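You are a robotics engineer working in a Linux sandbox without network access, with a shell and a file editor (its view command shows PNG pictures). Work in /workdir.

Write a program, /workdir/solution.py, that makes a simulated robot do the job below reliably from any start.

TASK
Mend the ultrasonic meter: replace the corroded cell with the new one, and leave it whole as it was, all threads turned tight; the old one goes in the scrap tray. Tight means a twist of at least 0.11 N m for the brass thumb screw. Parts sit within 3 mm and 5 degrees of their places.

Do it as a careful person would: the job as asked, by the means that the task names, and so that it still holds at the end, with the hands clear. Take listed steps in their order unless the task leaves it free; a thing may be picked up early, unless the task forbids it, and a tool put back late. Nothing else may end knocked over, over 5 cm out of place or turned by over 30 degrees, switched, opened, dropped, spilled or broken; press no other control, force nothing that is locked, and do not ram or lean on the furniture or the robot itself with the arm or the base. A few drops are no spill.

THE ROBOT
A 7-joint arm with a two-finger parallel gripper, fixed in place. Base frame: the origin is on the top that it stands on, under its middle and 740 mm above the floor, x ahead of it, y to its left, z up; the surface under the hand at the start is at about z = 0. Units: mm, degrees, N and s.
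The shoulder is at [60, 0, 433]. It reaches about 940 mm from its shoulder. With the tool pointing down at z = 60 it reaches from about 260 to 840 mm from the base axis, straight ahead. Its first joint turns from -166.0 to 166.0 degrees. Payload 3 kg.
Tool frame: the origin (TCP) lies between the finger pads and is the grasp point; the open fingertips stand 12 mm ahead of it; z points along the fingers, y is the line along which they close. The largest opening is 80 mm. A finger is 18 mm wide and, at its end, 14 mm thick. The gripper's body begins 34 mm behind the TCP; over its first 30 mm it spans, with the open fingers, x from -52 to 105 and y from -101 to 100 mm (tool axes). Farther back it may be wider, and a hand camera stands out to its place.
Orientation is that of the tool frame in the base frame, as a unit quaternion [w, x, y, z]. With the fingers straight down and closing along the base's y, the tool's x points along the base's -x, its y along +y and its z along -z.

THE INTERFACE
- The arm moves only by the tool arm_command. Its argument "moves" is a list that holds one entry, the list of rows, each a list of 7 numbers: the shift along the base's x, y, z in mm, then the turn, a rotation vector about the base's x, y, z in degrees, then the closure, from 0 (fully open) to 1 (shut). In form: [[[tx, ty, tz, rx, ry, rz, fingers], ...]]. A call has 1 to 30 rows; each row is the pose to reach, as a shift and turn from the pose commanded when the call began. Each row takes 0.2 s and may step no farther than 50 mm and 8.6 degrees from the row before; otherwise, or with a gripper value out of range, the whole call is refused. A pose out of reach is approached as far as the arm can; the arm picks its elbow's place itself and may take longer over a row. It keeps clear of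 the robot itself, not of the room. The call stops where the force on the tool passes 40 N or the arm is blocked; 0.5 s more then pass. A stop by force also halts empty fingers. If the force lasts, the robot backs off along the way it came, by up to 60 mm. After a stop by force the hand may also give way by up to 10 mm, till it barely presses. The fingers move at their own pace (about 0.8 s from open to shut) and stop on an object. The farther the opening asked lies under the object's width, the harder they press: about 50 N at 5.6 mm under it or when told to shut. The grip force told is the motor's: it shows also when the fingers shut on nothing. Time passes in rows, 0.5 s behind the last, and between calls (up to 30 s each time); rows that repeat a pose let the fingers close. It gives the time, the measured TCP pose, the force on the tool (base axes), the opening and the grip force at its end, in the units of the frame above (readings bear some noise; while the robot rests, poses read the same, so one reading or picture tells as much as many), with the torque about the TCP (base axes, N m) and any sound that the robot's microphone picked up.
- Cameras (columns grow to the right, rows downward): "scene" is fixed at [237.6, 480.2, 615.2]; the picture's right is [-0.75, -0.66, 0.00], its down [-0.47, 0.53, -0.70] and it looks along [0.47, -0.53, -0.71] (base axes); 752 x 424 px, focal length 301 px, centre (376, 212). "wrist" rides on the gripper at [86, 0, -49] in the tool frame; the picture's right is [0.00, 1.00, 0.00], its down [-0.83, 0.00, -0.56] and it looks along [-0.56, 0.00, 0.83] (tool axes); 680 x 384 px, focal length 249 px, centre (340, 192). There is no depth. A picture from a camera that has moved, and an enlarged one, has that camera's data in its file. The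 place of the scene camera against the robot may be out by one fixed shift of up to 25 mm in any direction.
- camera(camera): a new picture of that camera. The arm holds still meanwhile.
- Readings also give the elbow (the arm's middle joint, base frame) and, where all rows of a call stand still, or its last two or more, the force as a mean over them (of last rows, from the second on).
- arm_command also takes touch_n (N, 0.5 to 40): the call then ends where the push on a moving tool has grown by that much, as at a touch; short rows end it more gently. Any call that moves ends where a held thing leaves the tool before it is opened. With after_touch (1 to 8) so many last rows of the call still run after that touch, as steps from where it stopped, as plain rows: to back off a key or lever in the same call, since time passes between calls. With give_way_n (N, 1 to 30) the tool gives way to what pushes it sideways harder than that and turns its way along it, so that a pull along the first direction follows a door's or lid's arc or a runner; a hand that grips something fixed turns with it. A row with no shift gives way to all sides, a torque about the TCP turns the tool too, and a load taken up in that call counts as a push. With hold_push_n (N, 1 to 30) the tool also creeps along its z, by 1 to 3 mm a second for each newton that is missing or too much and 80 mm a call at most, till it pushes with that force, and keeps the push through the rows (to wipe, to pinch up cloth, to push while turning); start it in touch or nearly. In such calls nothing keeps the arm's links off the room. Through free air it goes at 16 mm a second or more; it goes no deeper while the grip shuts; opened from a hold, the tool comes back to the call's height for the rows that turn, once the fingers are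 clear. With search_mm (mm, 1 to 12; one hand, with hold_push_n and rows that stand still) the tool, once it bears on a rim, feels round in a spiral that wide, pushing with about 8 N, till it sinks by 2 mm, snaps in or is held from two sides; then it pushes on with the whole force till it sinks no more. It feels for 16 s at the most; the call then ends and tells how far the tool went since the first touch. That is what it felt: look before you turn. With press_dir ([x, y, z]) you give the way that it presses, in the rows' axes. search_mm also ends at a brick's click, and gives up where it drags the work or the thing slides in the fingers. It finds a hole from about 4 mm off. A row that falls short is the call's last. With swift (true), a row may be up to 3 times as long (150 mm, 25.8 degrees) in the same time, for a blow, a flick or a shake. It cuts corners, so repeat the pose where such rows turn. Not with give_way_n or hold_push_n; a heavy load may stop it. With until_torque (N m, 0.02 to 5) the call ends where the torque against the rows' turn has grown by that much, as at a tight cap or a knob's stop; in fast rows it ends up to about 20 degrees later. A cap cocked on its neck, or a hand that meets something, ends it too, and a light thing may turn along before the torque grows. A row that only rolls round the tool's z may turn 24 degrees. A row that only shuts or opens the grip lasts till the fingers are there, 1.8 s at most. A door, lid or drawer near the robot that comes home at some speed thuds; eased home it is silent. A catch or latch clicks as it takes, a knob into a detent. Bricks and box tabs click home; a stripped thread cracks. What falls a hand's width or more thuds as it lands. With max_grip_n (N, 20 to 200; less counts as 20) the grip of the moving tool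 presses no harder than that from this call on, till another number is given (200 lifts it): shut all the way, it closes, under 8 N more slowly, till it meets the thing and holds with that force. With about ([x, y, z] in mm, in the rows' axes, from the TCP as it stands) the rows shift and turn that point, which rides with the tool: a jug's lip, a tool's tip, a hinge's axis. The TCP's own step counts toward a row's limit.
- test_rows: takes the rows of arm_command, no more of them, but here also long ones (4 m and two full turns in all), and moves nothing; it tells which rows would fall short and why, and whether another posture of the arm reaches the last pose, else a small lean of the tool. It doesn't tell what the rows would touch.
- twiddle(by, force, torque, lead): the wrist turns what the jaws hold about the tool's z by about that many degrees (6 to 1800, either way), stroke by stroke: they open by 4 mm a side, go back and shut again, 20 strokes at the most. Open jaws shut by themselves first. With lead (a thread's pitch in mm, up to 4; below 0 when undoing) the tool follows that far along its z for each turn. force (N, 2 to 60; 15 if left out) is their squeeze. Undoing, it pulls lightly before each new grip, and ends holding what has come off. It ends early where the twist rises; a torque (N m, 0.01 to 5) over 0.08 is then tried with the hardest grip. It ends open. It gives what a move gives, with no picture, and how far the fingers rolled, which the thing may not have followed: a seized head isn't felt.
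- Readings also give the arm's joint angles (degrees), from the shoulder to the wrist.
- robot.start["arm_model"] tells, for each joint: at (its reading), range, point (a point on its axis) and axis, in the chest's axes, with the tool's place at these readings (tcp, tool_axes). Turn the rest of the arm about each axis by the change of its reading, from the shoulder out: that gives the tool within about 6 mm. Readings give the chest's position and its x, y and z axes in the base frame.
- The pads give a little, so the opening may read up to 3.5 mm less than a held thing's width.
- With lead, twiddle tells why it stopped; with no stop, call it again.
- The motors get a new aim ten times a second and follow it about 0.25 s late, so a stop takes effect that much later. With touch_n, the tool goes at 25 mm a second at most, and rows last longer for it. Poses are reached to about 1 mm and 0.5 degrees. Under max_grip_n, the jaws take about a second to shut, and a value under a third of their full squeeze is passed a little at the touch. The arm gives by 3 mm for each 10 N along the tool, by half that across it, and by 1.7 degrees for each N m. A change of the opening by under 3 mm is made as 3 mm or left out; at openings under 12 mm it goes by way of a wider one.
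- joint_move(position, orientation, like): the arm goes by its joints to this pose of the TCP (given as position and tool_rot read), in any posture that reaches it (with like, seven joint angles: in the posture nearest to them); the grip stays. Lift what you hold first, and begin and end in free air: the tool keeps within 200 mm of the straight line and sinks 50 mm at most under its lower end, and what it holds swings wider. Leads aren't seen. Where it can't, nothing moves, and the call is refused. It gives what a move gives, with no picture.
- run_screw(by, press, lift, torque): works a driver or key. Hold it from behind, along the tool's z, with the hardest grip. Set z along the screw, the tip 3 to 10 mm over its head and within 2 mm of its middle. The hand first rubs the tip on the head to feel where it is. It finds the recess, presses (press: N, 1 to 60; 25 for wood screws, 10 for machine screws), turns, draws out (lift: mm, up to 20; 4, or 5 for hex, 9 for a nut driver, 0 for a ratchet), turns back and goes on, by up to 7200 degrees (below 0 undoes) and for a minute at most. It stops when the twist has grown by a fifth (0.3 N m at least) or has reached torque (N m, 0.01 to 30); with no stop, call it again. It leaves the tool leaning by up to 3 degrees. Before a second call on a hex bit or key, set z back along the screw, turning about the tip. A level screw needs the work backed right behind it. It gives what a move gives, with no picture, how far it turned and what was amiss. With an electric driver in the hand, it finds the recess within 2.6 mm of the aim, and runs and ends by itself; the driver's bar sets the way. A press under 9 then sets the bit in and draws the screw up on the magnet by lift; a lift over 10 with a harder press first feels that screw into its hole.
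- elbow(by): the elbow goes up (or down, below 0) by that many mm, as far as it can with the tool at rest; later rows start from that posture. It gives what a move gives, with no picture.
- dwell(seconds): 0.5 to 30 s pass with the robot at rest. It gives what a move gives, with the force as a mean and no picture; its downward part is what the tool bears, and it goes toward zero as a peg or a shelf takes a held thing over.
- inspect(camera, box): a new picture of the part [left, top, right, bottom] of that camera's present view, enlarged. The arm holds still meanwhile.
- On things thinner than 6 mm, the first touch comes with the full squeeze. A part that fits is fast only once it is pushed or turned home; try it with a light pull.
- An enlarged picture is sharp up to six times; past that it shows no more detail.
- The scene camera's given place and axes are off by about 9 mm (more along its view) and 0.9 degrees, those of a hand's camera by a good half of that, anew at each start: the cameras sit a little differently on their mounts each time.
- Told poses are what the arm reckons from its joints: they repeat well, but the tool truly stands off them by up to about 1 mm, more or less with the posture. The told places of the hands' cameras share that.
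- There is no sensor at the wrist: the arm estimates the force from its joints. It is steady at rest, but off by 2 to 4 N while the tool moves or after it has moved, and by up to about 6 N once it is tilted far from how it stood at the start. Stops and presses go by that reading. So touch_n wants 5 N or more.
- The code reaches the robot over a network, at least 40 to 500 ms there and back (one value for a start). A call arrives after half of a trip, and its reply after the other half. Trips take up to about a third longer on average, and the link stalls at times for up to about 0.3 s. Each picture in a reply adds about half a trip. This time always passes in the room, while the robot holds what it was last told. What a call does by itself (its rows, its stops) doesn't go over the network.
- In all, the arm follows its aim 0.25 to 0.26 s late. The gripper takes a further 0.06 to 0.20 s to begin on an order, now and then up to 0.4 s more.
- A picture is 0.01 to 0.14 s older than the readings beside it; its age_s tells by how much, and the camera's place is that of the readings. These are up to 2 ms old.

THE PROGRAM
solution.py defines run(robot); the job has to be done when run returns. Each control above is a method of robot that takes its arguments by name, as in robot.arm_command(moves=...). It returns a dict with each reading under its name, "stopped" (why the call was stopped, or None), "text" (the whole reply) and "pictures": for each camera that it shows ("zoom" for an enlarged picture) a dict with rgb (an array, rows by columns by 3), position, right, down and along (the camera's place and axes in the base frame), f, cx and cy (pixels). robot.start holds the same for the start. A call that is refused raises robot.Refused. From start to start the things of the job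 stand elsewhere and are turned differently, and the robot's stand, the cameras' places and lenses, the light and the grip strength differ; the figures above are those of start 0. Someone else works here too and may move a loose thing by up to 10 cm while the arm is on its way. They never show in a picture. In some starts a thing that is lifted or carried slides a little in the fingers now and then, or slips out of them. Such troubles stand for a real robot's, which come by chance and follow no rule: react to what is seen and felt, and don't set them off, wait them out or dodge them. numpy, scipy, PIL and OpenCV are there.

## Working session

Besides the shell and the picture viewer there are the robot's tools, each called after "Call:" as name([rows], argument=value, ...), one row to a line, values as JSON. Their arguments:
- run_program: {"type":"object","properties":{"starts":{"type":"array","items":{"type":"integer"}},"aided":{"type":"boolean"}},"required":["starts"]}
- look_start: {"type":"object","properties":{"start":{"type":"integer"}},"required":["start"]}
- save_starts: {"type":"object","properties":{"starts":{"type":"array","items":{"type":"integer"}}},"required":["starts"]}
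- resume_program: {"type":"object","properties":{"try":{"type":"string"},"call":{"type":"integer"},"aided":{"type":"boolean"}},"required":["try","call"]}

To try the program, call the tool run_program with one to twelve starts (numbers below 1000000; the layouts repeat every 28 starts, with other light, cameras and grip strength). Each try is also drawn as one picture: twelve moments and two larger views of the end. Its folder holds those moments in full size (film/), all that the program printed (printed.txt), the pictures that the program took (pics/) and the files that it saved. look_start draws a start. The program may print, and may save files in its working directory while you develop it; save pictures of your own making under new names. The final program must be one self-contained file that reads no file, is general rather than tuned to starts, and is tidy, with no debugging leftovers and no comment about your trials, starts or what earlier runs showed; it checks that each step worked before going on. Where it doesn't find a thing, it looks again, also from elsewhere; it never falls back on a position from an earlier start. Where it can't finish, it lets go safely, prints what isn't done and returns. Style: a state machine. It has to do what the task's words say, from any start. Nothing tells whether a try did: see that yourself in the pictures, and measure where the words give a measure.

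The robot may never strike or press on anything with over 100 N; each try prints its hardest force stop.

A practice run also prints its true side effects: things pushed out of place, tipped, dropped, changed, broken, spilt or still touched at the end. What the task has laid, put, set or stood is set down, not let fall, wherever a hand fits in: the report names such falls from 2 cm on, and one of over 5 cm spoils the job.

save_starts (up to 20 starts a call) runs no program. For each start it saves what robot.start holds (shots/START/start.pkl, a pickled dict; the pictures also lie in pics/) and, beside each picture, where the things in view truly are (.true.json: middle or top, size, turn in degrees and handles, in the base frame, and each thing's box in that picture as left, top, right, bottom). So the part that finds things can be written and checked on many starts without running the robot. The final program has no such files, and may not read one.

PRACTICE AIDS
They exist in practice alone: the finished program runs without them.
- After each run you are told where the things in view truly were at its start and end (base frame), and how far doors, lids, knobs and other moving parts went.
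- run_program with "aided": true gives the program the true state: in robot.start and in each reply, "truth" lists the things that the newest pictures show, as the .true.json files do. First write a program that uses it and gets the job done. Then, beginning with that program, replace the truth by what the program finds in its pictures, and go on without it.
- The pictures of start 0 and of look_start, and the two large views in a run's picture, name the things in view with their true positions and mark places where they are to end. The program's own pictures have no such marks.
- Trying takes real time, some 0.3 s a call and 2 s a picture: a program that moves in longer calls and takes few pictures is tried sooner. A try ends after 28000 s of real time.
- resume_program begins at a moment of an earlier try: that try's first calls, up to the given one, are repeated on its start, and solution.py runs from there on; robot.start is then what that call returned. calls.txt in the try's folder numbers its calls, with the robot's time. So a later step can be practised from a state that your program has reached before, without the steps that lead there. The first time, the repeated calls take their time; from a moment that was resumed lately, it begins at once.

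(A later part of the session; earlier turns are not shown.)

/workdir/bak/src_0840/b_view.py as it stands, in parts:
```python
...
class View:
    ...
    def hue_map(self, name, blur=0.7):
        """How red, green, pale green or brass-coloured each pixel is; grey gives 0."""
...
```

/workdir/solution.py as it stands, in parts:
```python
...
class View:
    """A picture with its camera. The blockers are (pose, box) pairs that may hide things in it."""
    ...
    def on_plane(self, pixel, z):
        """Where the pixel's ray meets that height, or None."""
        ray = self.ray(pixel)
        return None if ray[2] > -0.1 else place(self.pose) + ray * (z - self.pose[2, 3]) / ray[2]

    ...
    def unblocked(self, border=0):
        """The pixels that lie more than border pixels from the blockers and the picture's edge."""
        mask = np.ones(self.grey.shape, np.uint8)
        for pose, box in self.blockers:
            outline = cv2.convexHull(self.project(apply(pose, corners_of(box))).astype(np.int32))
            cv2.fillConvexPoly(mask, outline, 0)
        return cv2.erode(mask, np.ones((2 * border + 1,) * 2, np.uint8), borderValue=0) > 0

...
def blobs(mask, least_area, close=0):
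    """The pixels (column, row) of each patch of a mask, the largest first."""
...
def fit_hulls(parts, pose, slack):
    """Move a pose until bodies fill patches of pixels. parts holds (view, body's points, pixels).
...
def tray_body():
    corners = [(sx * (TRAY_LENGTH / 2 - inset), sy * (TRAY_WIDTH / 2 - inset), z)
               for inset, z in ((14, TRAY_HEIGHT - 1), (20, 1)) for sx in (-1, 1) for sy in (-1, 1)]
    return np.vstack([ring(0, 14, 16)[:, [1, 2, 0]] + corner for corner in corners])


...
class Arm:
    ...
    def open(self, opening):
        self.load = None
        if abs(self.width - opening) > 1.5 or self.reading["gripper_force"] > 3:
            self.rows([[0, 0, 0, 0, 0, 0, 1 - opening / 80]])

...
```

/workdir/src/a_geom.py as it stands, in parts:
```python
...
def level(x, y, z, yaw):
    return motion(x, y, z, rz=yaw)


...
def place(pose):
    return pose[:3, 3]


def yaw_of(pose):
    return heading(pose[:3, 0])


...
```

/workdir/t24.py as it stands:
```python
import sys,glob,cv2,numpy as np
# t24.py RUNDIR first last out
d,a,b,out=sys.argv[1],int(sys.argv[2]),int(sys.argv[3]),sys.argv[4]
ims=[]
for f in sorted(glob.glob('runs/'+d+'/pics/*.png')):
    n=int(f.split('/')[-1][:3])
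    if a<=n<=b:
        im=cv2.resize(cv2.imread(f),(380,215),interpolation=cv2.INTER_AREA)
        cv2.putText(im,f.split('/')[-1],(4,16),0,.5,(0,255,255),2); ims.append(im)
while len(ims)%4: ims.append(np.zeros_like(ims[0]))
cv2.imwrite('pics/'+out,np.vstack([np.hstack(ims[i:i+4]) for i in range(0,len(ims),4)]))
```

```bash
cd /workdir && cat src/c_find.py
```

```text
# ---------------------------------------------------------------- finding the meter

def meter_pattern():
    """Points on and round the shut meter, each with its brightness from 0 to 1."""
    top = DECK_Z + COVER_HEIGHT
    groups = [(grid((-24, -12, 0, 12, 24), (-15, 0, 15), [top]), 1.0),
              (grid((-50, 50), (-17, 17), [top]), 1.0),
              (grid((-46, -30, -14), (34, 48, 62), [LCD_Z + 0.5]), 0.9),
              (grid((6, 21, 36), (42, 53), [LCD_Z + 0.5]), 0.7),
              (grid((-92, 92), (0, 16, 32, 48), [12]), 0.2),
              (grid((-75, 75), (-18, 66), [12]), 0.2),
              (grid((-45, -22, 0, 22, 45), (-24.5, 68.5), [68]), 0.0),
              (grid((-57.5, 57.5), (-12, 10, 32, 54), [68]), 0.0),
              (grid((-125, 125), (-20, 25, 70), [0]), 0.5),
              (grid((-70, 0, 70), (-55, 100), [0]), 0.5)]
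    return np.vstack([points for points, _ in groups]), np.concatenate([np.full(len(p), v) for p, v in groups])


def brass_spots(view, z):
    """The middles of brass patches that could be screw heads at that height, as (pixel, point)."""
    spots = []
    for pixels in blobs(view.hue_map("brass") > 0.075, 3, close=3)[:60]:
        pixel = (pixels.min(0) + pixels.max(0)) / 2
        point = view.on_plane(pixel, z)
        if point is not None and 40 < len(pixels) / view.scale(point) ** 2 < 900:
            spots.append((pixel, point))
    return spots


def find_meter(view, least_score):
    """Rough poses of what looks like the meter, the likeliest first. A plain view of it scores about 1.2."""
    points, shades = meter_pattern()
    head_z = DECK_Z + COVER_HEIGHT + 9
    brightness = np.log(cv2.GaussianBlur(view.grey, (0, 0), 0.8) + 12)
    brass = cv2.dilate(view.hue_map("brass"), np.ones((3, 3), np.uint8))
    solids = [METER_BODY, (*COVER_BOX[:4], DECK_Z, DECK_Z + COVER_HEIGHT - 0.5)]
    results = []
    for _, head in brass_spots(view, head_z):
        if not 250 < np.linalg.norm(head[:2] - SHOULDER) < 850:
            continue
        poses = np.array([level(head[0], head[1], 0, yaw) @ motion(x=end * SCREW_X)
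                          for yaw in range(0, 360, 3) for end in (-1, 1)])
        turns, origins = poses[:, :3, :3], poses[:, None, :3, 3]
        eyes = (place(view.pose) - origins) @ turns
        world = points @ turns.transpose(0, 2, 1) + origins
        pixels = view.project(world)
        seen = view.sees(world)
        for box in solids:
            seen &= ~hidden_by(box, eyes, points)
        count = np.maximum(seen.sum(1, keepdims=True), 1)
        values = view.sample(brightness, pixels)
        a = (values - (values * seen).sum(1, keepdims=True) / count) * seen
        b = (shades - (shades * seen).sum(1, keepdims=True) / count) * seen
        match = (a * b).sum(1) / np.sqrt((a * a).sum(1) * (b * b).sum(1) + 1e-6)
        heads = view.project(grid((-SCREW_X, SCREW_X), [0], [head_z]) @ turns.transpose(0, 2, 1) + origins)
        both = np.where(view.within(heads), np.clip(view.sample(brass, heads) / 0.1, 0, 1), 0.3).min(1)
        score = match * np.minimum(count[:, 0] / 40, 1) + 0.3 * both
        results.append((float(score.max()), poses[score.argmax()]))
    return [pose for score, pose in sorted(results, key=lambda result: -result[0]) if score > least_score]


def lcd_outline(view, pose):
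    x0, x1, y0, y1 = LCD
    long_sides = grid(np.linspace(x0 + 4, x1 - 4, 12), (y0, y1), [LCD_Z])
    short_sides = grid((x0, x1), np.linspace(y0 + 3.5, y1 - 3.5, 8), [LCD_Z])
    points = np.vstack([long_sides, short_sides])
    tangents = np.repeat([[1.0, 0, 0], [0, 1.0, 0]], [len(long_sides), len(short_sides)], 0)
    seen = view.sees(apply(pose, points))
    return points[seen], tangents[seen]


def match_lcd(view, meter, span, yaws):
    """Slide the meter's pose, by up to span mm and the given turns, until its LCD lies on the pale green patch."""
    x0, x1, y0, y1 = LCD
    step, rim = 0.5, 5.0
    xs, ys = np.arange(x0 - rim, x1 + rim, step), np.arange(y0 - rim, y1 + rim, step)
    inside = np.maximum.outer(np.maximum(y0 - ys, ys - y1), np.maximum(x0 - xs, xs - x1)) < 0
    template = cv2.GaussianBlur(inside.astype(np.float32), (0, 0), 1.5)
    tint = np.clip(view.hue_map("pale green", 1.5), 0, 0.06)
    pad = int(span / step)
    wide_x, wide_y = np.meshgrid(*(v[0] + step * np.arange(-pad, len(v) + pad) for v in (xs, ys)))
    plane = np.stack([wide_x, wide_y, np.full(wide_x.shape, LCD_Z)], -1)
    middle = motion((x0 + x1) / 2, (y0 + y1) / 2)
    best = (-1.0, meter)
    for yaw in yaws:
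        pose = meter @ middle @ motion(rz=yaw) @ inverse(middle)
        patch = view.sample(tint, view.project(apply(pose, plane)))
        _, score, _, (column, row) = cv2.minMaxLoc(cv2.matchTemplate(patch, template, cv2.TM_CCOEFF_NORMED))
        if score > best[0]:
            best = (score, pose @ motion((column - pad) * step, (row - pad) * step))
    return best[1]


def calibrate(sightings, meter):
    """Solve for the camera's mount error and the meter's pose from (view, fitted meter pose) pairs.

    Each view may also be off by a little of its own, as the arm's reckoning is.
    """
    traces = []
    for view, pose in sightings:
        points, tangents = lcd_outline(view, pose)
        found, normals, good = trace(view, apply(pose, points), tangents @ pose[:3, :3].T, 0.8, dark_line=True)
        traces.append((view, points[good], found[good], normals[good]))
    arm_slack = np.tile([0.35] * 3 + [0.06] * 3, len(traces))

    def meter_at(values):
        return level(*(place(meter)[:2] + values[6:8]), values[8], yaw_of(meter) + values[9])

    def cost(values):
        mount, pose = motion(*values[:6]), meter_at(values)
        terms = [values[:6] / [5, 5, 7, 0.7, 0.7, 0.7], values[8:9] / 0.3, values[10:] / arm_slack]
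        for (view, points, found, normals), own in zip(traces, values[10:].reshape(-1, 6)):
            pixels = view.project(apply(pose, points), view.told @ motion(*own) @ mount)
            miss = ((pixels - found) * normals).sum(1) / 0.5
            terms.append(np.sign(miss) * np.sqrt(2 * np.sqrt(1 + miss ** 2) - 2))
        return np.concatenate(terms)

    values = least_squares(cost, np.zeros(10 + len(arm_slack)), max_nfev=60).x
    return values[:6], meter_at(values)


# ---------------------------------------------------------------- finding the loose things

def find_leaflet(views, meter):
    """The pose of the middle of the leaflet's foot, with y toward its back, or None."""
    half = LEAFLET_WIDTH / 2
    slope = unit(np.array([0, LEAFLET_LEAN, LEAFLET_HEIGHT]))
    foot = grid(np.linspace(-half + 8, half - 8, 28), [0], [0])
    rise = np.linspace(15, 150, 7)[:, None] * slope
    edge = np.vstack([foot, rise + (half, 0, 0), rise - (half, 0, 0)])
    inward = np.vstack([np.tile(slope * 1.3, (len(foot), 1)), np.repeat([[-1, 0, 0], [1, 0, 0]], len(rise), 0)])
    outward = -inward * (1, 1.7, 0)
    images = [np.log(cv2.GaussianBlur(view.grey, (0, 0), 0.8) + 12) for view in views]
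    solids = [(meter, (*METER_BODY[:5], 125))]

    def scores(guesses):
        poses = np.array([meter @ level(x, y, 0, yaw) for x, y, yaw in guesses])
        inner, outer = ((edge + 4.5 * way) @ poses[:, :3, :3].transpose(0, 2, 1) + poses[:, None, :3, 3]
                        for way in (inward, outward))
        total, count = np.zeros(inner.shape[:2]), np.zeros(inner.shape[:2])
        for view, image in zip(views, images):
            seen = view.sees(inner, solids)
            step = view.sample(image, view.project(inner)) - view.sample(image, view.project(outer))
            total += np.clip(step / 0.25, -0.5, 1) * seen
            count += seen
        return (total / np.maximum(count, 1)).mean(1)

    def best_of(xs, ys, yaws):
        guesses = grid(xs, ys, yaws)
        score = np.concatenate([scores(part) for part in np.array_split(guesses, len(guesses) // 1500 + 1)])
        return guesses[score.argmax()], score.max()

    (x, y, yaw), _ = best_of(range(-240, 241, 120), range(90, 380, 4), np.arange(-24, 24.1, 1.5))
    shifts = np.arange(-160, 161, 4)
    score, x, y, yaw = max((s, *guess) for guess, s in (
        best_of([x + shift], y + shift * np.tan(np.radians(yaw)) + np.arange(-6, 7, 2), yaw + np.arange(-2, 2.1, 0.5))
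        for shift in shifts))
    return meter @ level(x, y, 0, yaw) if score > 0.4 else None


def leaflet_solids():
    """The leaflet's leaning face and what stands behind it, with a margin, in the leaflet's frame."""
    half, slant = LEAFLET_WIDTH / 2 + 8, np.hypot(LEAFLET_LEAN, LEAFLET_HEIGHT)
    face = motion(rx=-np.degrees(np.arctan2(LEAFLET_LEAN, LEAFLET_HEIGHT)))
    return [(face, (-half, half, -5, 20, 0, slant + 8)),
            (np.eye(4), (-half, half, LEAFLET_LEAN * 0.7, LEAFLET_DEPTH + 10, 0, LEAFLET_HEIGHT * 0.7))]


def shows_leaflet(view, pixel, leaflet):
    """Whether that pixel looks at the leaflet's face, where cells and screws are drawn."""
    if leaflet is None:
        return False
    eye, ray = apply(inverse(leaflet), place(view.pose)), view.ray(pixel) @ leaflet[:3, :3]
    normal = np.array([0, -LEAFLET_HEIGHT, LEAFLET_LEAN])
    if ray @ normal >= 0:
        return False
    x, _, z = eye - ray * (eye @ normal) / (ray @ normal)
    return abs(x) < LEAFLET_WIDTH / 2 + 5 and 12 < z < LEAFLET_HEIGHT + 15


def tray_body():
    corners = [(sx * (TRAY_LENGTH / 2 - inset), sy * (TRAY_WIDTH / 2 - inset), z)
               for inset, z in ((14, TRAY_HEIGHT - 1), (20, 1)) for sx in (-1, 1) for sy in (-1, 1)]
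    return np.vstack([ring(0, 14, 16)[:, [1, 2, 0]] + corner for corner in corners])


def find_tray(view):
    """The pose of the red tray, or None."""
    fits = []
    for pixels in blobs((view.hue_map("red") > 0.09) & view.unblocked(), 150, close=5)[:4]:
        rim = [view.on_plane(pixel, TRAY_HEIGHT * 0.7) for pixel in cv2.convexHull(pixels.astype(np.float32))[:, 0]]
        if any(point is None for point in rim):
            continue
        (x, y), sides, angle = cv2.minAreaRect(np.array([point[:2] for point in rim], np.float32))
        if min(sides) > 70 and 110 < max(sides) < 200:
            fits += [fit_hulls([(view, tray_body(), pixels)], level(x, y, 0, angle + turn), (50, 50, .01, .01, .01, 30))
                     for turn in (0, 90)]
    pose, miss = min(fits, key=lambda fit: fit[1], default=(None, np.inf))
    return pose if miss < 6 else None


def cell_outline(view, pose):
    """The cell's two long sides, the rims of its ends and the edge of its red band, as far as they show."""
    eye = apply(inverse(pose), place(view.pose))
    toward, spread = np.arctan2(eye[2], eye[1]), np.arccos(min(CELL_RADIUS / np.hypot(*eye[1:]), 1.0))
    points, tangents = [], []
    for angle, x in itertools.product((toward - spread, toward + spread), np.linspace(-22, 21, 14)):
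        points.append((x, CELL_RADIUS * np.cos(angle), CELL_RADIUS * np.sin(angle)))
        tangents.append((1.0, 0.0, 0.0))
    for x, radius, far_side in ((CELL_BACK, CELL_RIM_RADIUS, eye[0] < CELL_BACK), (CELL_BAND, CELL_RADIUS, False),
                                (CELL_FRONT, CELL_RIM_RADIUS, eye[0] > CELL_FRONT)):
        for angle in toward + np.pi * far_side + np.linspace(-1.1, 1.1, 11):
            points.append((x, radius * np.cos(angle), radius * np.sin(angle)))
            tangents.append((0.0, -np.sin(angle), np.cos(angle)))
    seen = view.sees(apply(pose, points))
    return np.array(points)[seen], np.array(tangents)[seen]


def sleeve_patches(view, name):
    """The patches that have the hue of that cell's sleeve."""
    scale = view.f / max(view.pose[2, 3], 100.0)
    sleeve = (view.hue_map(SLEEVE_HUES[name]) > 0.06) & view.unblocked()
    return blobs(sleeve, max(100 * scale ** 2, 10), close=int(np.clip(4 * scale, 3, 25)))[:8]


def fit_sleeve(view, pixels, guess, slack):
    """Move a cell's pose until the part of its sleeve that faces the camera fills the patch."""
    eye, band = apply(inverse(guess), place(view.pose)), ring(CELL_BAND, CELL_RADIUS)
    sleeve = np.vstack([ring(CELL_BACK, CELL_RADIUS), band[band[:, 1:] @ eye[1:] > 0]])
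    return fit_hulls([(view, sleeve, pixels)], guess, slack)


def pixels_on_cell(view, pose, xs):
    """A row of pixels across the side of a cell that faces the camera, for each of those places along its axis."""
    _, y, z = apply(inverse(pose), place(view.pose))
    x, angle = grid(xs, np.arctan2(z, y) + np.linspace(-0.7, 0.7, 9)).T
    points = np.stack([x, CELL_RADIUS * np.cos(angle), CELL_RADIUS * np.sin(angle)], 1)
    return view.project(apply(pose, points)).reshape(len(xs), -1, 2)


def cell_likeness(view, name, pose):
    """How red the band is if that cell's colours show at a pose, else 0. The empty holder has them too, but darker."""
    band, sleeve = pixels_on_cell(view, pose, BAND_XS), pixels_on_cell(view, pose, SLEEVE_XS)
    red = np.percentile(view.sample(view.hue_map("red"), band), 70)
    tint = np.percentile(view.sample(view.hue_map(SLEEVE_HUES[name]), sleeve), 70)
    band_light, sleeve_light = (view.sample(view.colour, pixels).max(-1) + 1 for pixels in (band, sleeve))
    dark = np.percentile(sleeve_light / np.median(band_light, 0), 20) < (0.52 if pose[2, 3] > DECK_Z else 0.3)
    return red if red > 0.1 and tint > 0.05 and not dark else 0


def resting_places(view, pixel, meter):
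    """Where a cell seen at that pixel may lie: on the meter's top, and on its plate or else the table."""
    def above(box, z):
        point = view.on_plane(pixel, z)
        x, y, _ = apply(inverse(meter), point)
        return [point] if box[0] < x < box[1] and box[2] < y < box[3] else []

    on_table = view.on_plane(pixel, CELL_RADIUS + 2)
    if on_table is None:
        return []
    low = above(METER_PLATE, METER_PLATE[5] + CELL_RADIUS) or [on_table]
    return above(grown(METER_BODY, 12), CELL_SEAT_Z) + low * bool(view.sees(low[0], [(meter, METER_BODY)]))


def cell_guesses(view, name, meter, leaflet):
    """Rough poses for that cell: in or on the holder, and wherever a patch has the hue and shape of its sleeve."""
    guesses = [meter @ motion(z=z, rz=turn) for z, turn in grid((CELL_SEAT_Z, CELL_ON_CLIPS_Z), (0, 180))]
    for pixels in sleeve_patches(view, name):
        middle = (pixels.min(0) + pixels.max(0)) / 2
        for point in [] if shows_leaflet(view, middle, leaflet) else resting_places(view, middle, meter):
            if np.linalg.norm(point - place(meter)) < 520 and 120 < len(pixels) / view.scale(point) ** 2 < 1500:
                fits = [fit_sleeve(view, pixels, level(*point, yaw) @ motion(x=4), (20, 20, 0.3, .01, 0.3, 40))
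                        for yaw in range(0, 360, 60)]
                guesses += [pose for pose, miss in sorted(fits, key=lambda fit: fit[1])[:4] if miss < 4]
    return guesses


def find_cell(view, name, meter, leaflet, hints=()):
    """The pose of a lying cell, with x toward its red end, or None. The hints are further poses to try."""
    fits = []
    for guess in [*cell_guesses(view, name, meter, leaflet), *hints]:
        if view.sees(place(guess)):
            pose, share = fit_outline([view], cell_outline, guess, (4, 4, 1, .01, 2, 8), (3, 1.5, 1))
            likeness = cell_likeness(view, name, pose)
            if share > 0.55 and likeness:
                fits.append((share + likeness, pose))
    return max(fits, key=lambda fit: fit[0], default=(0, None))[1]


def fit_held_cell(view, guess):
    """The pose of the cell in the fingers, or None."""
    starts = grid((0, -4, 4, -8, 8), (0, -4, 4, -8), (0, -7, 7))
    return fit_near(view, cell_outline, guess, starts, (10, 0.7, 5, .01, 12, 0.7), (2.5, 1, 0.6), 0.65)


def cover_outline(view, pose):
    """The edges of the cover that face the camera and aren't hidden by the screws' heads."""
    eye = apply(inverse(pose), place(view.pose))
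    limits = np.reshape(COVER_BOX, (3, 2))
    faces = np.stack([eye < limits[:, 0] - 3, eye > limits[:, 1] + 3], 1)
    points, tangents = [], []
    for axis, a, b in ((0, 1, 2), (1, 0, 2), (2, 0, 1)):
        for i, j in itertools.product((0, 1), repeat=2):
            if faces[a, i] or faces[b, j]:
                edge = np.zeros(((16, 12, 6)[axis], 3))
                edge[:, axis] = np.linspace(limits[axis, 0] + 3, limits[axis, 1] - 3, len(edge))
                edge[:, a], edge[:, b] = limits[a, i], limits[b, j]
                points.append(edge)
                tangents.append(np.tile(np.eye(3)[axis], (len(edge), 1)))
    points, tangents = np.vstack(points), np.vstack(tangents)
    seen = view.sees(apply(pose, points), [(pose, box) for box in HEAD_BOXES])
    return points[seen], tangents[seen]


def fit_cover(view, guess, slack):
    """The pose of the cover near a guess, or None."""
    starts = grid((0, -7, 7), (0, -6, 6), (0, -9, 9))
    return fit_near(view, cover_outline, guess, starts, slack, (5, 2.5, 1, 0.6), 0.55)


def cover_evenness(view, pose):
    """The share of the cover's top and sides, as they would show at that pose, that has its face's shade."""
    eye, along, even = apply(inverse(pose), place(view.pose)), np.linspace(-50, 50, 15), []
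    faces = [grid(along, range(-18, 19, 6), [COVER_HEIGHT])] if eye[2] > COVER_HEIGHT + 5 else []
    faces += [grid(along, [y], range(5, 24, 6)) for y in COVER_BOX[2:4] if eye[1] / y > 1.7]
    for face in faces:
        points = apply(pose, face)
        shades = view.sample(view.grey, view.project(points))[view.sees(points, [(pose, box) for box in HEAD_BOXES])]
        if len(shades) > 4:
            even += list(np.abs(shades - np.median(shades)) < 0.15 * np.median(shades))
    return np.mean(even) if even else 0.0


def find_cover(view, last):
    """The pose of the cover, found by its two screw heads and turned about as it last was, or None."""
    head_z = COVER_HEIGHT + 11
    rests = [(0, head_z, (6, 6, 0.2, 0.2, 0.2, 5))]  # roll, the heads' height over the ground, slack
    rests += [(roll, COVER_WIDTH / 2, (6, 0.5, 6, 1, 5, 0.5)) for roll in (-90, 90)]
    eye, fits = place(view.pose), []
    spots = [view.on_plane((pixels.min(0) + pixels.max(0)) / 2, 0)
             for pixels in blobs(view.hue_map("brass") > 0.075, 12, close=3)[:8]]
    for a, b in itertools.combinations([spot for spot in spots if spot is not None], 2):
        middle = eye + ((a + b) / 2 - eye) * 2 * SCREW_X / max(np.linalg.norm(a - b), 1.0)
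        if not 5 < middle[2] < 165:
            continue
        yaw, pixel = yaw_of(last) + wrap(2 * (heading(b - a) - yaw_of(last))) / 2, view.project(middle)
        resting = [(view.on_plane(pixel, z + height), roll, slack, 0.05)
                   for roll, height, slack in rests for z in (0, DECK_Z, LCD_Z) if abs(middle[2] - height - z) < 20]
        tipped = [(middle, roll, (6, 6, 6, 6, 5, 5), 0) for roll in (0, -18, 18, -55, 55)]
        for point, roll, slack, favour in resting + tipped:
            guess = level(*point, yaw) @ motion(rx=roll) @ motion(z=-head_z)
            pose, share = fit_outline([view], cover_outline, guess, slack, (6, 3, 1.5, 1))
            heads = apply(pose, (0, 0, head_z))
            if (np.linalg.norm(view.project(heads) - pixel) < 7 * view.scale(heads) and abs(heads - middle)[2] < 20
                    and cover_evenness(view, pose) > 0.75):
                fits.append((pose, share + favour))
    pose, share = max(fits, key=lambda fit: fit[1], default=(None, 0))
    return pose if share > 0.55 else None
```

```bash
cd /workdir && python3 t24.py 097_start6023 60 125 x.png; ls runs/097_start6023/pics | grep png | tr '\n' ' '
```

```text
000_scene.png 000_wrist.png 003_wrist.png 006_wrist.png 008_wrist.png 011_wrist.png 013_wrist.png 016_zoom.png 018_zoom.png 021_zoom.png 023_zoom.png 026_zoom.png 104_zoom.png 111_zoom.png 115_zoom.png 118_zoom.png 123_zoom.png 132_wrist.png 135_wrist.png 137_wrist.png 140_wrist.png 143_wrist.png 145_wrist.png 148_wrist.png 151_wrist.png 153_wrist.png 156_wrist.png 159_wrist.png 161_wrist.png 164_wrist.png 167_wrist.png 169_wrist.png 172_wrist.png 175_wrist.png 177_wrist.png 179_wrist.png 183_wrist.png 185_wrist.png 187_wrist.png 191_wrist.png 193_wrist.png 195_wrist.png 198_wrist.png 201_wrist.png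 203_wrist.png 
```

View /workdir/pics/x.png

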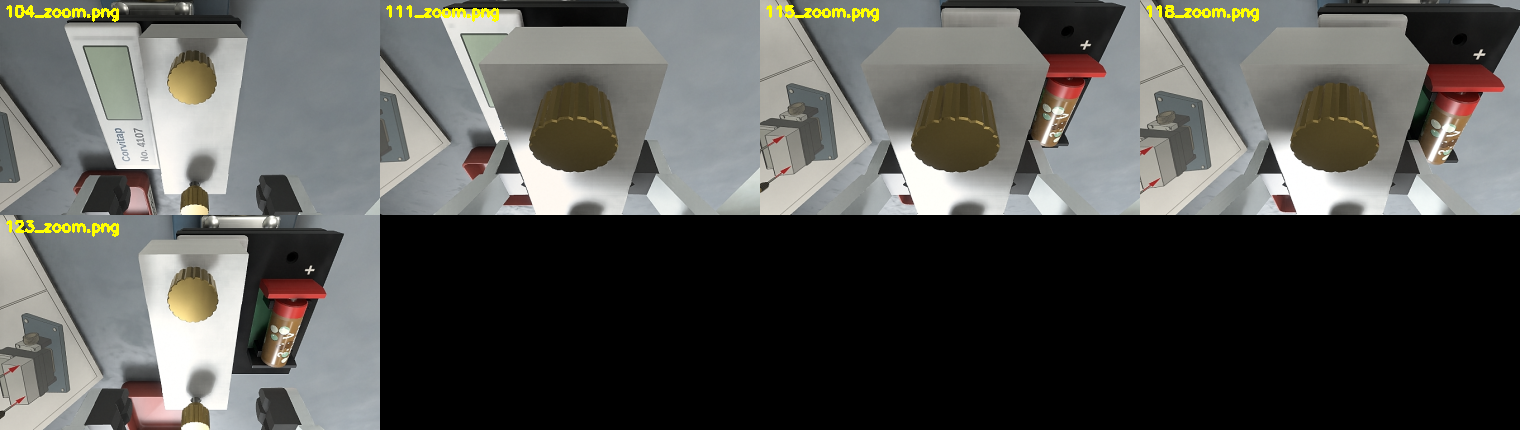

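```bash
cd /workdir && python3 t24.py 097_start6023 130 160 x.png; python3 t24.py 097_start6023 0 14 y.png
```

```text
(no output)
```

View /workdir/pics/x.png

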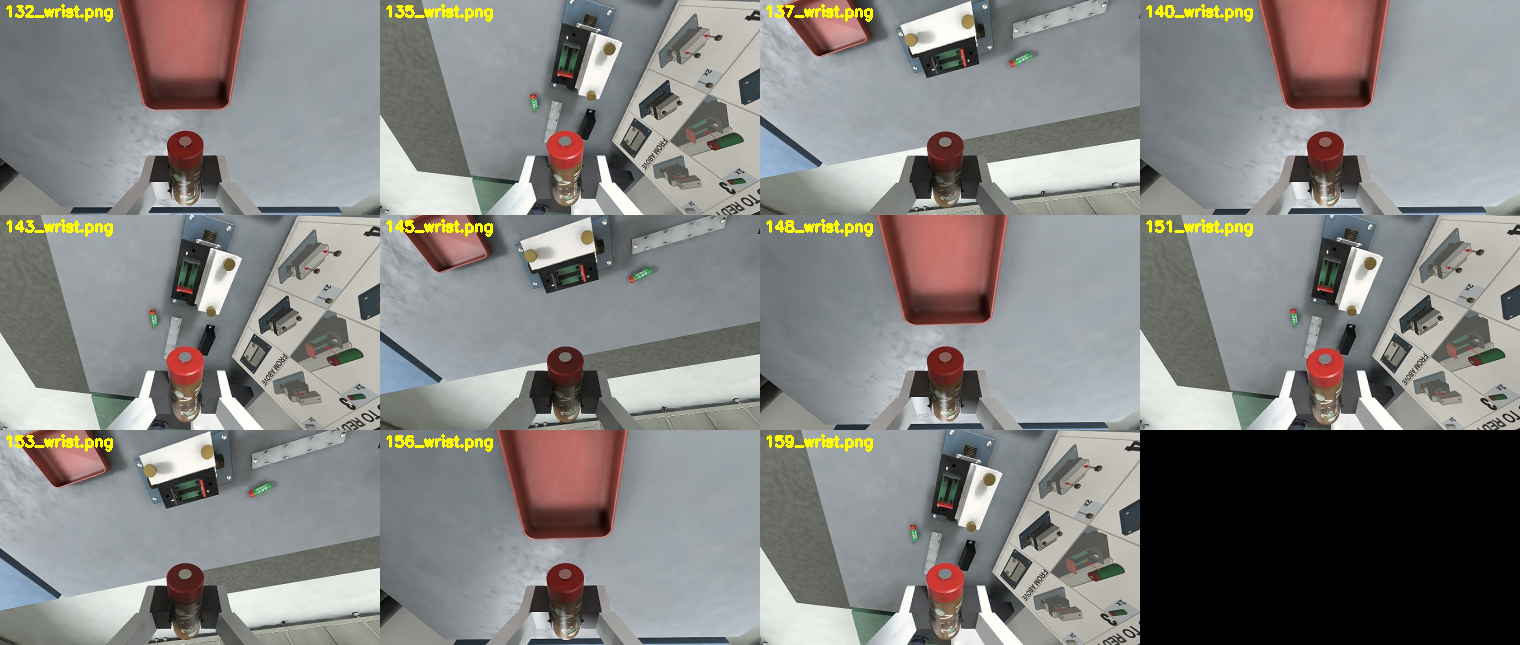

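View /workdir/pics/y.png

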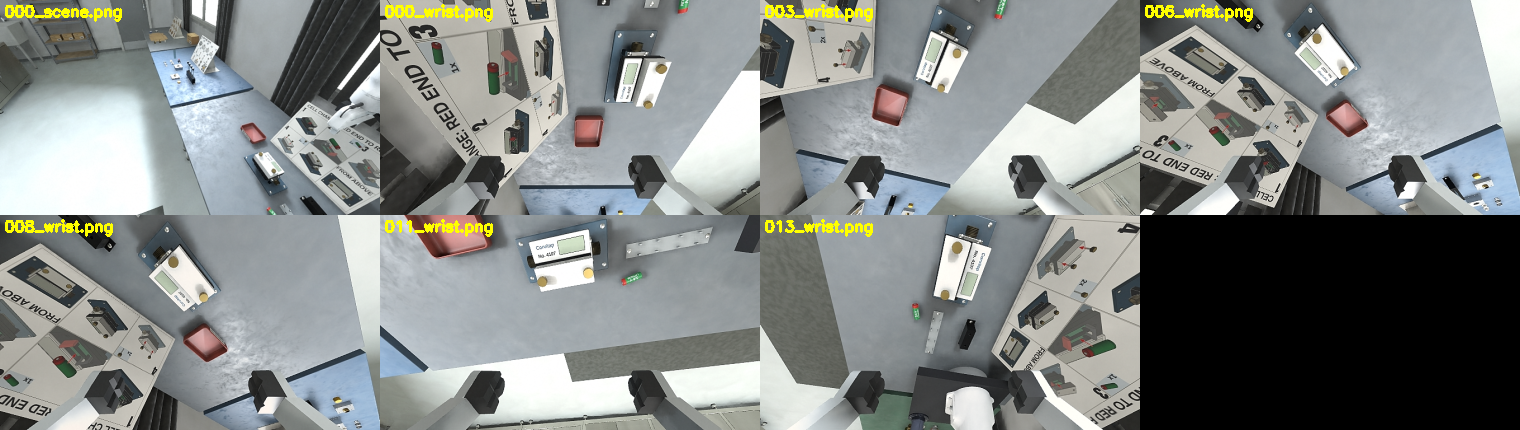

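```bash
cd /workdir && cat src/b_view.py | sed -n 1,230p; cat t36.py | head -40
```

```text
# ---------------------------------------------------------------- pictures

def told_pose(picture):
    """The camera's pose as the robot tells it: x to the right, y down, z along the view."""
    left, _, right = np.linalg.svd(np.array([picture["right"], picture["down"], picture["along"]], float).T)
    pose = np.eye(4)
    pose[:3, :3], pose[:3, 3] = left @ right, picture["position"]
    return pose


def colour_cast(rgb):
    """The tint of the picture's grey things, as a gain for each channel."""
    pixels = rgb[::4, ::4].reshape(-1, 3).astype(float)
    pixels = pixels[(pixels.min(1) > 35) & (pixels.max(1) < 245)]
    if len(pixels) < 50:
        return np.ones(3)
    return np.median(pixels / pixels.mean(1, keepdims=True), 0)


class View:
    """A picture with its camera. The blockers are (pose, box) pairs that may hide things in it."""

    def __init__(self, picture, mount_error=np.zeros(6), cast=None, blockers=()):
        self.told = told_pose(picture)
        self.pose = self.told @ motion(*mount_error)
        self.f = picture["f"]
        self.centre = np.array([picture["cx"], picture["cy"]]) - 0.5
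        self.rgb = np.asarray(picture["rgb"])
        self.size = np.array(self.rgb.shape[1::-1])
        self.cast = colour_cast(self.rgb) if cast is None else cast
        self.colour = (self.rgb / self.cast).astype(np.float32)
        self.grey = self.colour.mean(2)
        self.blockers = list(blockers)
        self.hue_map = cache(self._hue_map)

    def project(self, points, pose=None):
        pose = self.pose if pose is None else pose
        local = (np.asarray(points, float) - place(pose)) @ pose[:3, :3]
        return self.centre + self.f * local[..., :2] / np.maximum(local[..., 2:], 1.0)

    def ray(self, pixel):
        return unit(self.pose[:3, :3] @ np.append((np.asarray(pixel) - self.centre) / self.f, 1.0))

    def on_plane(self, pixel, z):
        """Where the pixel's ray meets that height, or None."""
        ray = self.ray(pixel)
        return None if ray[2] > -0.1 else place(self.pose) + ray * (z - self.pose[2, 3]) / ray[2]

    def scale(self, point):
        """Pixels per mm at that point."""
        return self.f / max((point - place(self.pose)) @ self.pose[:3, 2], 1.0)

    def within(self, pixels, border=2.0):
        return ((pixels >= border) & (pixels <= self.size - 1 - border)).all(-1)

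    def sees(self, points, blockers=()):
        seen = self.within(self.project(points))
        for pose, box in self.blockers + list(blockers):
            into = inverse(pose)
            seen &= ~hidden_by(box, apply(into, place(self.pose)), apply(into, points))
        return seen

    def unblocked(self, border=0):
        """The pixels that lie more than border pixels from the blockers and the picture's edge."""
        mask = np.ones(self.grey.shape, np.uint8)
        for pose, box in self.blockers:
            outline = cv2.convexHull(self.project(apply(pose, corners_of(box))).astype(np.int32))
            cv2.fillConvexPoly(mask, outline, 0)
        return cv2.erode(mask, np.ones((2 * border + 1,) * 2, np.uint8), borderValue=0) > 0

    @staticmethod
    def sample(image, pixels):
        coordinates = [pixels[..., 1], pixels[..., 0]]
        if image.ndim == 2:
            return ndimage.map_coordinates(image, coordinates, order=1, mode="nearest")
        return np.stack([View.sample(image[..., i], pixels) for i in range(image.shape[2])], -1)

    def _hue_map(self, name, blur=0.7):
        """How red, green, brown, pale green or brass-coloured each pixel is; grey gives 0 or less."""
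        r, g, b = cv2.split(cv2.GaussianBlur(self.colour, (0, 0), blur))
        total = r + g + b + 25.0
        if name == "red":
            return (r - g - np.abs(g - b)) / total
        if name == "green":
            return (g - np.maximum(r, b)) / total
        if name == "brown":
            return 2.1 * (g - b - np.maximum(0.14 * (r - g), 2 * (g - r))) / total
        if name == "pale green":
            return (2 * g - r - b) / total
        burnt_out = r * self.cast[0] > 245  # there the true red may be any amount brighter
        return (g - b - 0.8 * np.maximum(0.78 * r - g, np.where(burnt_out, 0, g - 0.78 * r))) / total


def blobs(mask, least_area, close=0):
    """The pixels (column, row) of each patch of a mask, the largest first."""
    mask = mask.astype(np.uint8)
    joined = cv2.morphologyEx(mask, cv2.MORPH_CLOSE, np.ones((close, close), np.uint8)) if close > 1 else mask
    _, labels, stats, _ = cv2.connectedComponentsWithStats(joined)
    found = []
    for label in np.argsort(-stats[1:, cv2.CC_STAT_AREA]) + 1:
        x, y, w, h, area = stats[label]
        if area < least_area:
            break
        rows, columns = np.nonzero(labels[y:y + h, x:x + w] == label)
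        found.append(np.stack([columns + x, rows + y], 1).astype(float))
    return found


def trace(view, points, tangents, reach, dark_line=False):
    """Look across a predicted outline, up to reach mm to each side, for its edge or dark line.

    Gives the pixels found, the normals in the picture, and which points gave a result.
    """
    pixels = view.project(points)
    along = unit(view.project(points + 0.1 * tangents) - pixels + 1e-12)
    normals = along[:, ::-1] * (-1, 1)
    scale = view.scale(points.mean(0))
    half = int(np.clip(reach * scale, 3, 60)) + 2
    offsets = np.arange(-half, half + 0.1, 0.5)
    spread = np.linspace(-1, 1, 5) * np.clip(0.7 * scale, 1.0, 4.0)
    probes = (pixels[:, None, None] + offsets[:, None, None] * normals[:, None, None]
              + spread[:, None] * along[:, None, None])
    if dark_line:
        profile = view.sample(view.grey, probes).mean(2)
        width = 2 * np.clip(0.45 * scale, 1.0, 3.0)
        strength = ndimage.gaussian_filter1d(profile, width, 1, order=2, mode="nearest") * width ** 2
    else:
        profile = view.sample(view.colour, probes).mean(2)
        slope = ndimage.gaussian_filter1d(profile, 2.2, 1, order=1, mode="nearest")
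        strength = np.linalg.norm(slope, axis=2) * 2.2
    peaks = (strength[:, 1:-1] >= strength[:, :-2]) & (strength[:, 1:-1] > strength[:, 2:])
    merit = np.sqrt(np.maximum(strength[:, 1:-1], 0)) * np.exp(-0.7 * (offsets[1:-1] / half) ** 2) * peaks
    best, each = merit.argmax(1) + 1, np.arange(len(points))
    before, at, after = (strength[each, best + i] for i in (-1, 0, 1))
    offset = offsets[best] + 0.25 * (before - after) / np.minimum(before - 2 * at + after, -1e-6)
    found = pixels + np.clip(offset, -half, half)[:, None] * normals
    return found, normals, (merit.max(1) > 0) & (at > 3.0) & view.within(found, 3)


def fit_outline(views, outline, pose, slack, reaches, dark_line=False):
    """Move a pose, by about the six values of slack, until its outline lies on the pictures' edges.

    outline(view, pose) gives the visible points and their tangents in the thing's own frame.
    Returns the pose and the share of the outline that was found where it should be.
    """
    slack, change, share = np.array(slack, float), np.zeros(6), 0.0
    for reach in reaches:
        now, matches, wanted = pose @ motion(*change), [], 0
        for view in views:
            points, tangents = outline(view, now)
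            if len(points) < 4:
                continue
            found, normals, good = trace(view, apply(now, points), tangents @ now[:3, :3].T, reach, dark_line)
            tolerance = max(0.15 * reach * view.scale(place(now)), 0.5)
            matches.append((view, points[good], found[good], normals[good], tolerance))
            wanted += len(points)
        if sum(len(match[1]) for match in matches) < 8:
            return now, 0.0

        def misses(values):
            moved = pose @ motion(*values)
            return np.concatenate([((view.project(apply(moved, points)) - found) * normals).sum(1) / tolerance
                                   for view, points, found, normals, tolerance in matches])

        def cost(values):
            miss = misses(values)
            return np.concatenate([np.sign(miss) * np.sqrt(np.log1p(miss ** 2)), values / slack])

        change = least_squares(cost, change, x_scale=slack, max_nfev=25).x
        share = float((np.abs(misses(change)) < 2.5).sum() / wanted)
    return pose @ motion(*change), share


def fit_near(view, outline, guess, starts, slack, reaches, least_share):
    """Fit a thing that may have slid and tipped, from starts given as (x, z, pitch). Gives its pose or None."""
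    best = (None, least_share)
    for x, z, pitch in sorted(starts, key=lambda start: np.abs(start).sum()):
        fit = fit_outline([view], outline, guess @ motion(x, 0, z, ry=pitch), slack, reaches)
        best = max(best, fit, key=lambda fit: fit[1])
        if best[1] > 0.9:
            break
    return best[0]


def fit_hulls(parts, pose, slack):
    """Move a pose until bodies fill patches of pixels. parts holds (view, body's points, pixels).

    Returns the pose and the typical miss in mm.
    """
    directions = ring(0, 1, 32)[:, 1:]
    slack, terms = np.array(slack, float), []
    for view, points, pixels in parts:
        extent = pixels @ directions.T
        columns, rows = pixels[extent.argmax(0)].astype(int).T
        uncut = view.unblocked(2)[rows, columns]
        terms.append((view, points, directions[uncut], extent.max(0)[uncut] + 0.5, view.scale(place(pose))))

    def misses(values):
        moved = pose @ motion(*values)
        return np.concatenate([((view.project(apply(moved, points)) @ ways.T).max(0) - extent) / scale
                               for view, points, ways, extent, scale in terms])

    def cost(values):
        miss = misses(values) / 0.7
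        return np.concatenate([np.sign(miss) * np.sqrt(2 * np.sqrt(1 + miss ** 2) - 2), values / slack])

    change = least_squares(cost, np.zeros(6), x_scale=slack, max_nfev=40).x
    miss = np.abs(misses(change))
    return pose @ motion(*change), float(np.percentile(miss, 70)) if len(miss) > 8 else np.inf

import glob,cv2,numpy as np,sys,os,re
seen={}
for d in sorted(glob.glob('runs/*_start*')):
    n=int(d.split('start')[1])
    if os.path.exists(d+'/pics/000_scene.png') and len(glob.glob(d+'/pics/*.png'))>=4 and int(d[5:8])>=int(sys.argv[1]): seen.setdefault(n,[]).append(d)
rows=[]
def stats(p):
    out=[]
    for c in ('scene','wrist'):
        im=cv2.imread(p+'/pics/000_%s.png'%c).astype(float); g=im.mean(2)
        px=im[::4,::4].reshape(-1,3); px=px[(px.min(1)>35)&(px.max(1)<245)]
        cast=np.median(px/px.mean(1,keepdims=True),0)
        out+=[(im.min(2)>248).mean(),np.median(g),np.percentile(g,98),cast[2]-cast[0],cast[1]-1]
    return out
for n,ds in seen.items(): rows.append((n,'run',stats(ds[-1])))
for d in glob.glob('shots/*'):
    n=int(d.split('/')[1])
    if n not in seen: rows.append((n,'new',stats(d)))
print(len(rows),sum(r[1]=='run' for r in rows))
names=['s sat','s med','s p98','s r-b','s g','w sat','w med','w p98','w r-b','w g']
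for i,nm in enumerate(names):
    r=sorted(rows,key=lambda r:r[2][i]); f=lambda r:'%d%s:%.2f'%(r[0],'*'*(r[1]=='new'),r[2][i])
    print(nm,'LOW',' '.join(map(f,r[:6])) if 'sat' not in nm else '','| med %.2f'%r[len(r)//2][2][i],'| HIGH',' '.join(map(f,r[::-1][:9])))
```

```bash
cd /workdir && cat > t40.py <<'EOF'
import sys,json,glob,cv2,numpy as np
import solution as S
def load(f):
    d=json.load(open(f[:-4]+'.json')); d['rgb']=cv2.imread(f)[:,:,::-1].copy(); return d
run=sys.argv[1]
for n in sys.argv[2:]:
    f=glob.glob(f'runs/{run}/pics/{n}_*.png')[0]
    v=S.View(load(f))
    print(n,'cam',np.round(S.place(v.pose)))
    for pixels in S.blobs((v.hue_map("red") > 0.09) & v.unblocked(), 150, close=5)[:4]:
        rim = [v.on_plane(p, S.TRAY_HEIGHT*0.7) for p in cv2.convexHull(pixels.astype(np.float32))[:, 0]]
        if any(p is None for p in rim): continue
        (x, y), sides, angle = cv2.minAreaRect(np.array([p[:2] for p in rim], np.float32))
        print('  blob',len(pixels),round(x),round(y),np.round(sides),round(angle))
        if min(sides)>40:
          for turn in (0,90):
            pose,miss=S.fit_hulls([(v,S.tray_body(),pixels)],S.level(x,y,0,angle+turn),(50,50,.01,.01,.01,30))
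            print('     ',turn,np.round(S.place(pose)),round(S.yaw_of(pose)),round(miss,2))
EOF
python3 t40.py 097_start6023 008 011 132 137 140 145 148 156; grep -n "TRAY" src/a_geom.py; cat runs/097_start6023/pics/132_wrist.json
```

```text
008 cam [419. 250. 389.]
  blob 2829 719 70 [159. 111.] 0
      0 [714.  73.   0.] 2 4.12
      90 [713.  72.   0.] 71 11.79
  blob 284 397 -298 [77. 27.] 58
  blob 221 412 -414 [67. 27.] 79
011 cam [468. 110. 389.]
  blob 8704 728 70 [ 87. 159.] 89
      0 [713.  55.   0.] 103 11.49
      90 [722.  65.   0.] 180 2.71
132 cam [686.  75. 168.]
  blob 38044 734 68 [111. 114.] 90
      0 [727.  75.  -0.] 94 11.22
      90 [718.  69.   0.] -178 1.42
  blob 3748 877 64 [60. 98.] 86
      0 [925.  63.  -0.] -2 39.69
      90 [925.  63.  -0.] 178 39.67
137 cam [468. 109. 369.]
  blob 11531 727 60 [106. 160.] 89
      0 [732.  66.   0.] 105 13.08
      90 [730.  63.   0.] 177 3.06
  blob 3460 608 544 [234. 139.] 73
      0 [599. 520.   0.] 72 18.01
      90 [601. 524.   0.] 162 13.44
  blob 274 461 205 [49. 11.] 88
140 cam [689.  74. 168.]
  blob 38011 736 68 [112. 112.] 90
      0 [728.  75.  -0.] 94 10.79
      90 [719.  69.   0.] -178 1.75
  blob 3800 881 61 [60. 98.] 85
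      0 [928.  59.  -0.] -3 39.21
      90 [927.  59.  -0.] 171 39.4
145 cam [467. 110. 369.]
  blob 11619 727 60 [106. 161.] 89
      0 [732.  67.   0.] 104 13.25
      90 [730.  63.   0.] 177 2.89
  blob 3450 607 541 [232. 139.] 73
      0 [598. 518.   0.] 72 17.35
      90 [600. 522.   0.] 161 12.92
  blob 265 461 205 [49. 11.] 88
148 cam [689.  75. 168.]
  blob 38372 736 68 [112. 114.] 90
      0 [729.  75.  -0.] 93 10.65
      90 [720.  69.   0.] -178 2.08
  blob 3810 881 60 [61. 98.] 88
      0 [928.  59.  -0.] 177 39.24
      90 [926.  58.  -0.] 170 39.5
156 cam [690.  75. 168.]
  blob 38035 736 68 [112. 113.] 90
      0 [728.  65.  -0.] 91 10.5
      90 [720.  71.   0.] 175 1.57
  blob 3968 887 59 [ 63. 103.] 90
      0 [932.  57.  -0.] -3 37.81
      90 [931.  57.  -0.] 170 37.19
36:TRAY_LENGTH, TRAY_WIDTH, TRAY_HEIGHT, TRAY_FLOOR = 140.0, 100.0, 30.0, 4.0
52:TRAY_PARTS = [(-72, -61, -52, 52, 0, 32), (61, 72, -52, 52, 0, 32), (-72, 72, -52, -41, 0, 32),
53:              (-72, 72, 41, 52, 0, 32), (-72, 72, -52, 52, 0, TRAY_FLOOR)]
54:SHAPES = {"cover": [COVER_BOX] + HEAD_BOXES, "old cell": [CELL_BOX], "new cell": [CELL_BOX], "scrap tray": TRAY_PARTS}
{"position": [686.0, 74.6, 168.3], "right": [0.0177, 0.9999, -0.0024], "down": [0.8242, -0.0132, 0.5662], "along": [0.5661, -0.012, -0.8243], "f": 249.1, "cx": 340.0, "cy": 192.0, "age_s": 0.042}
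```

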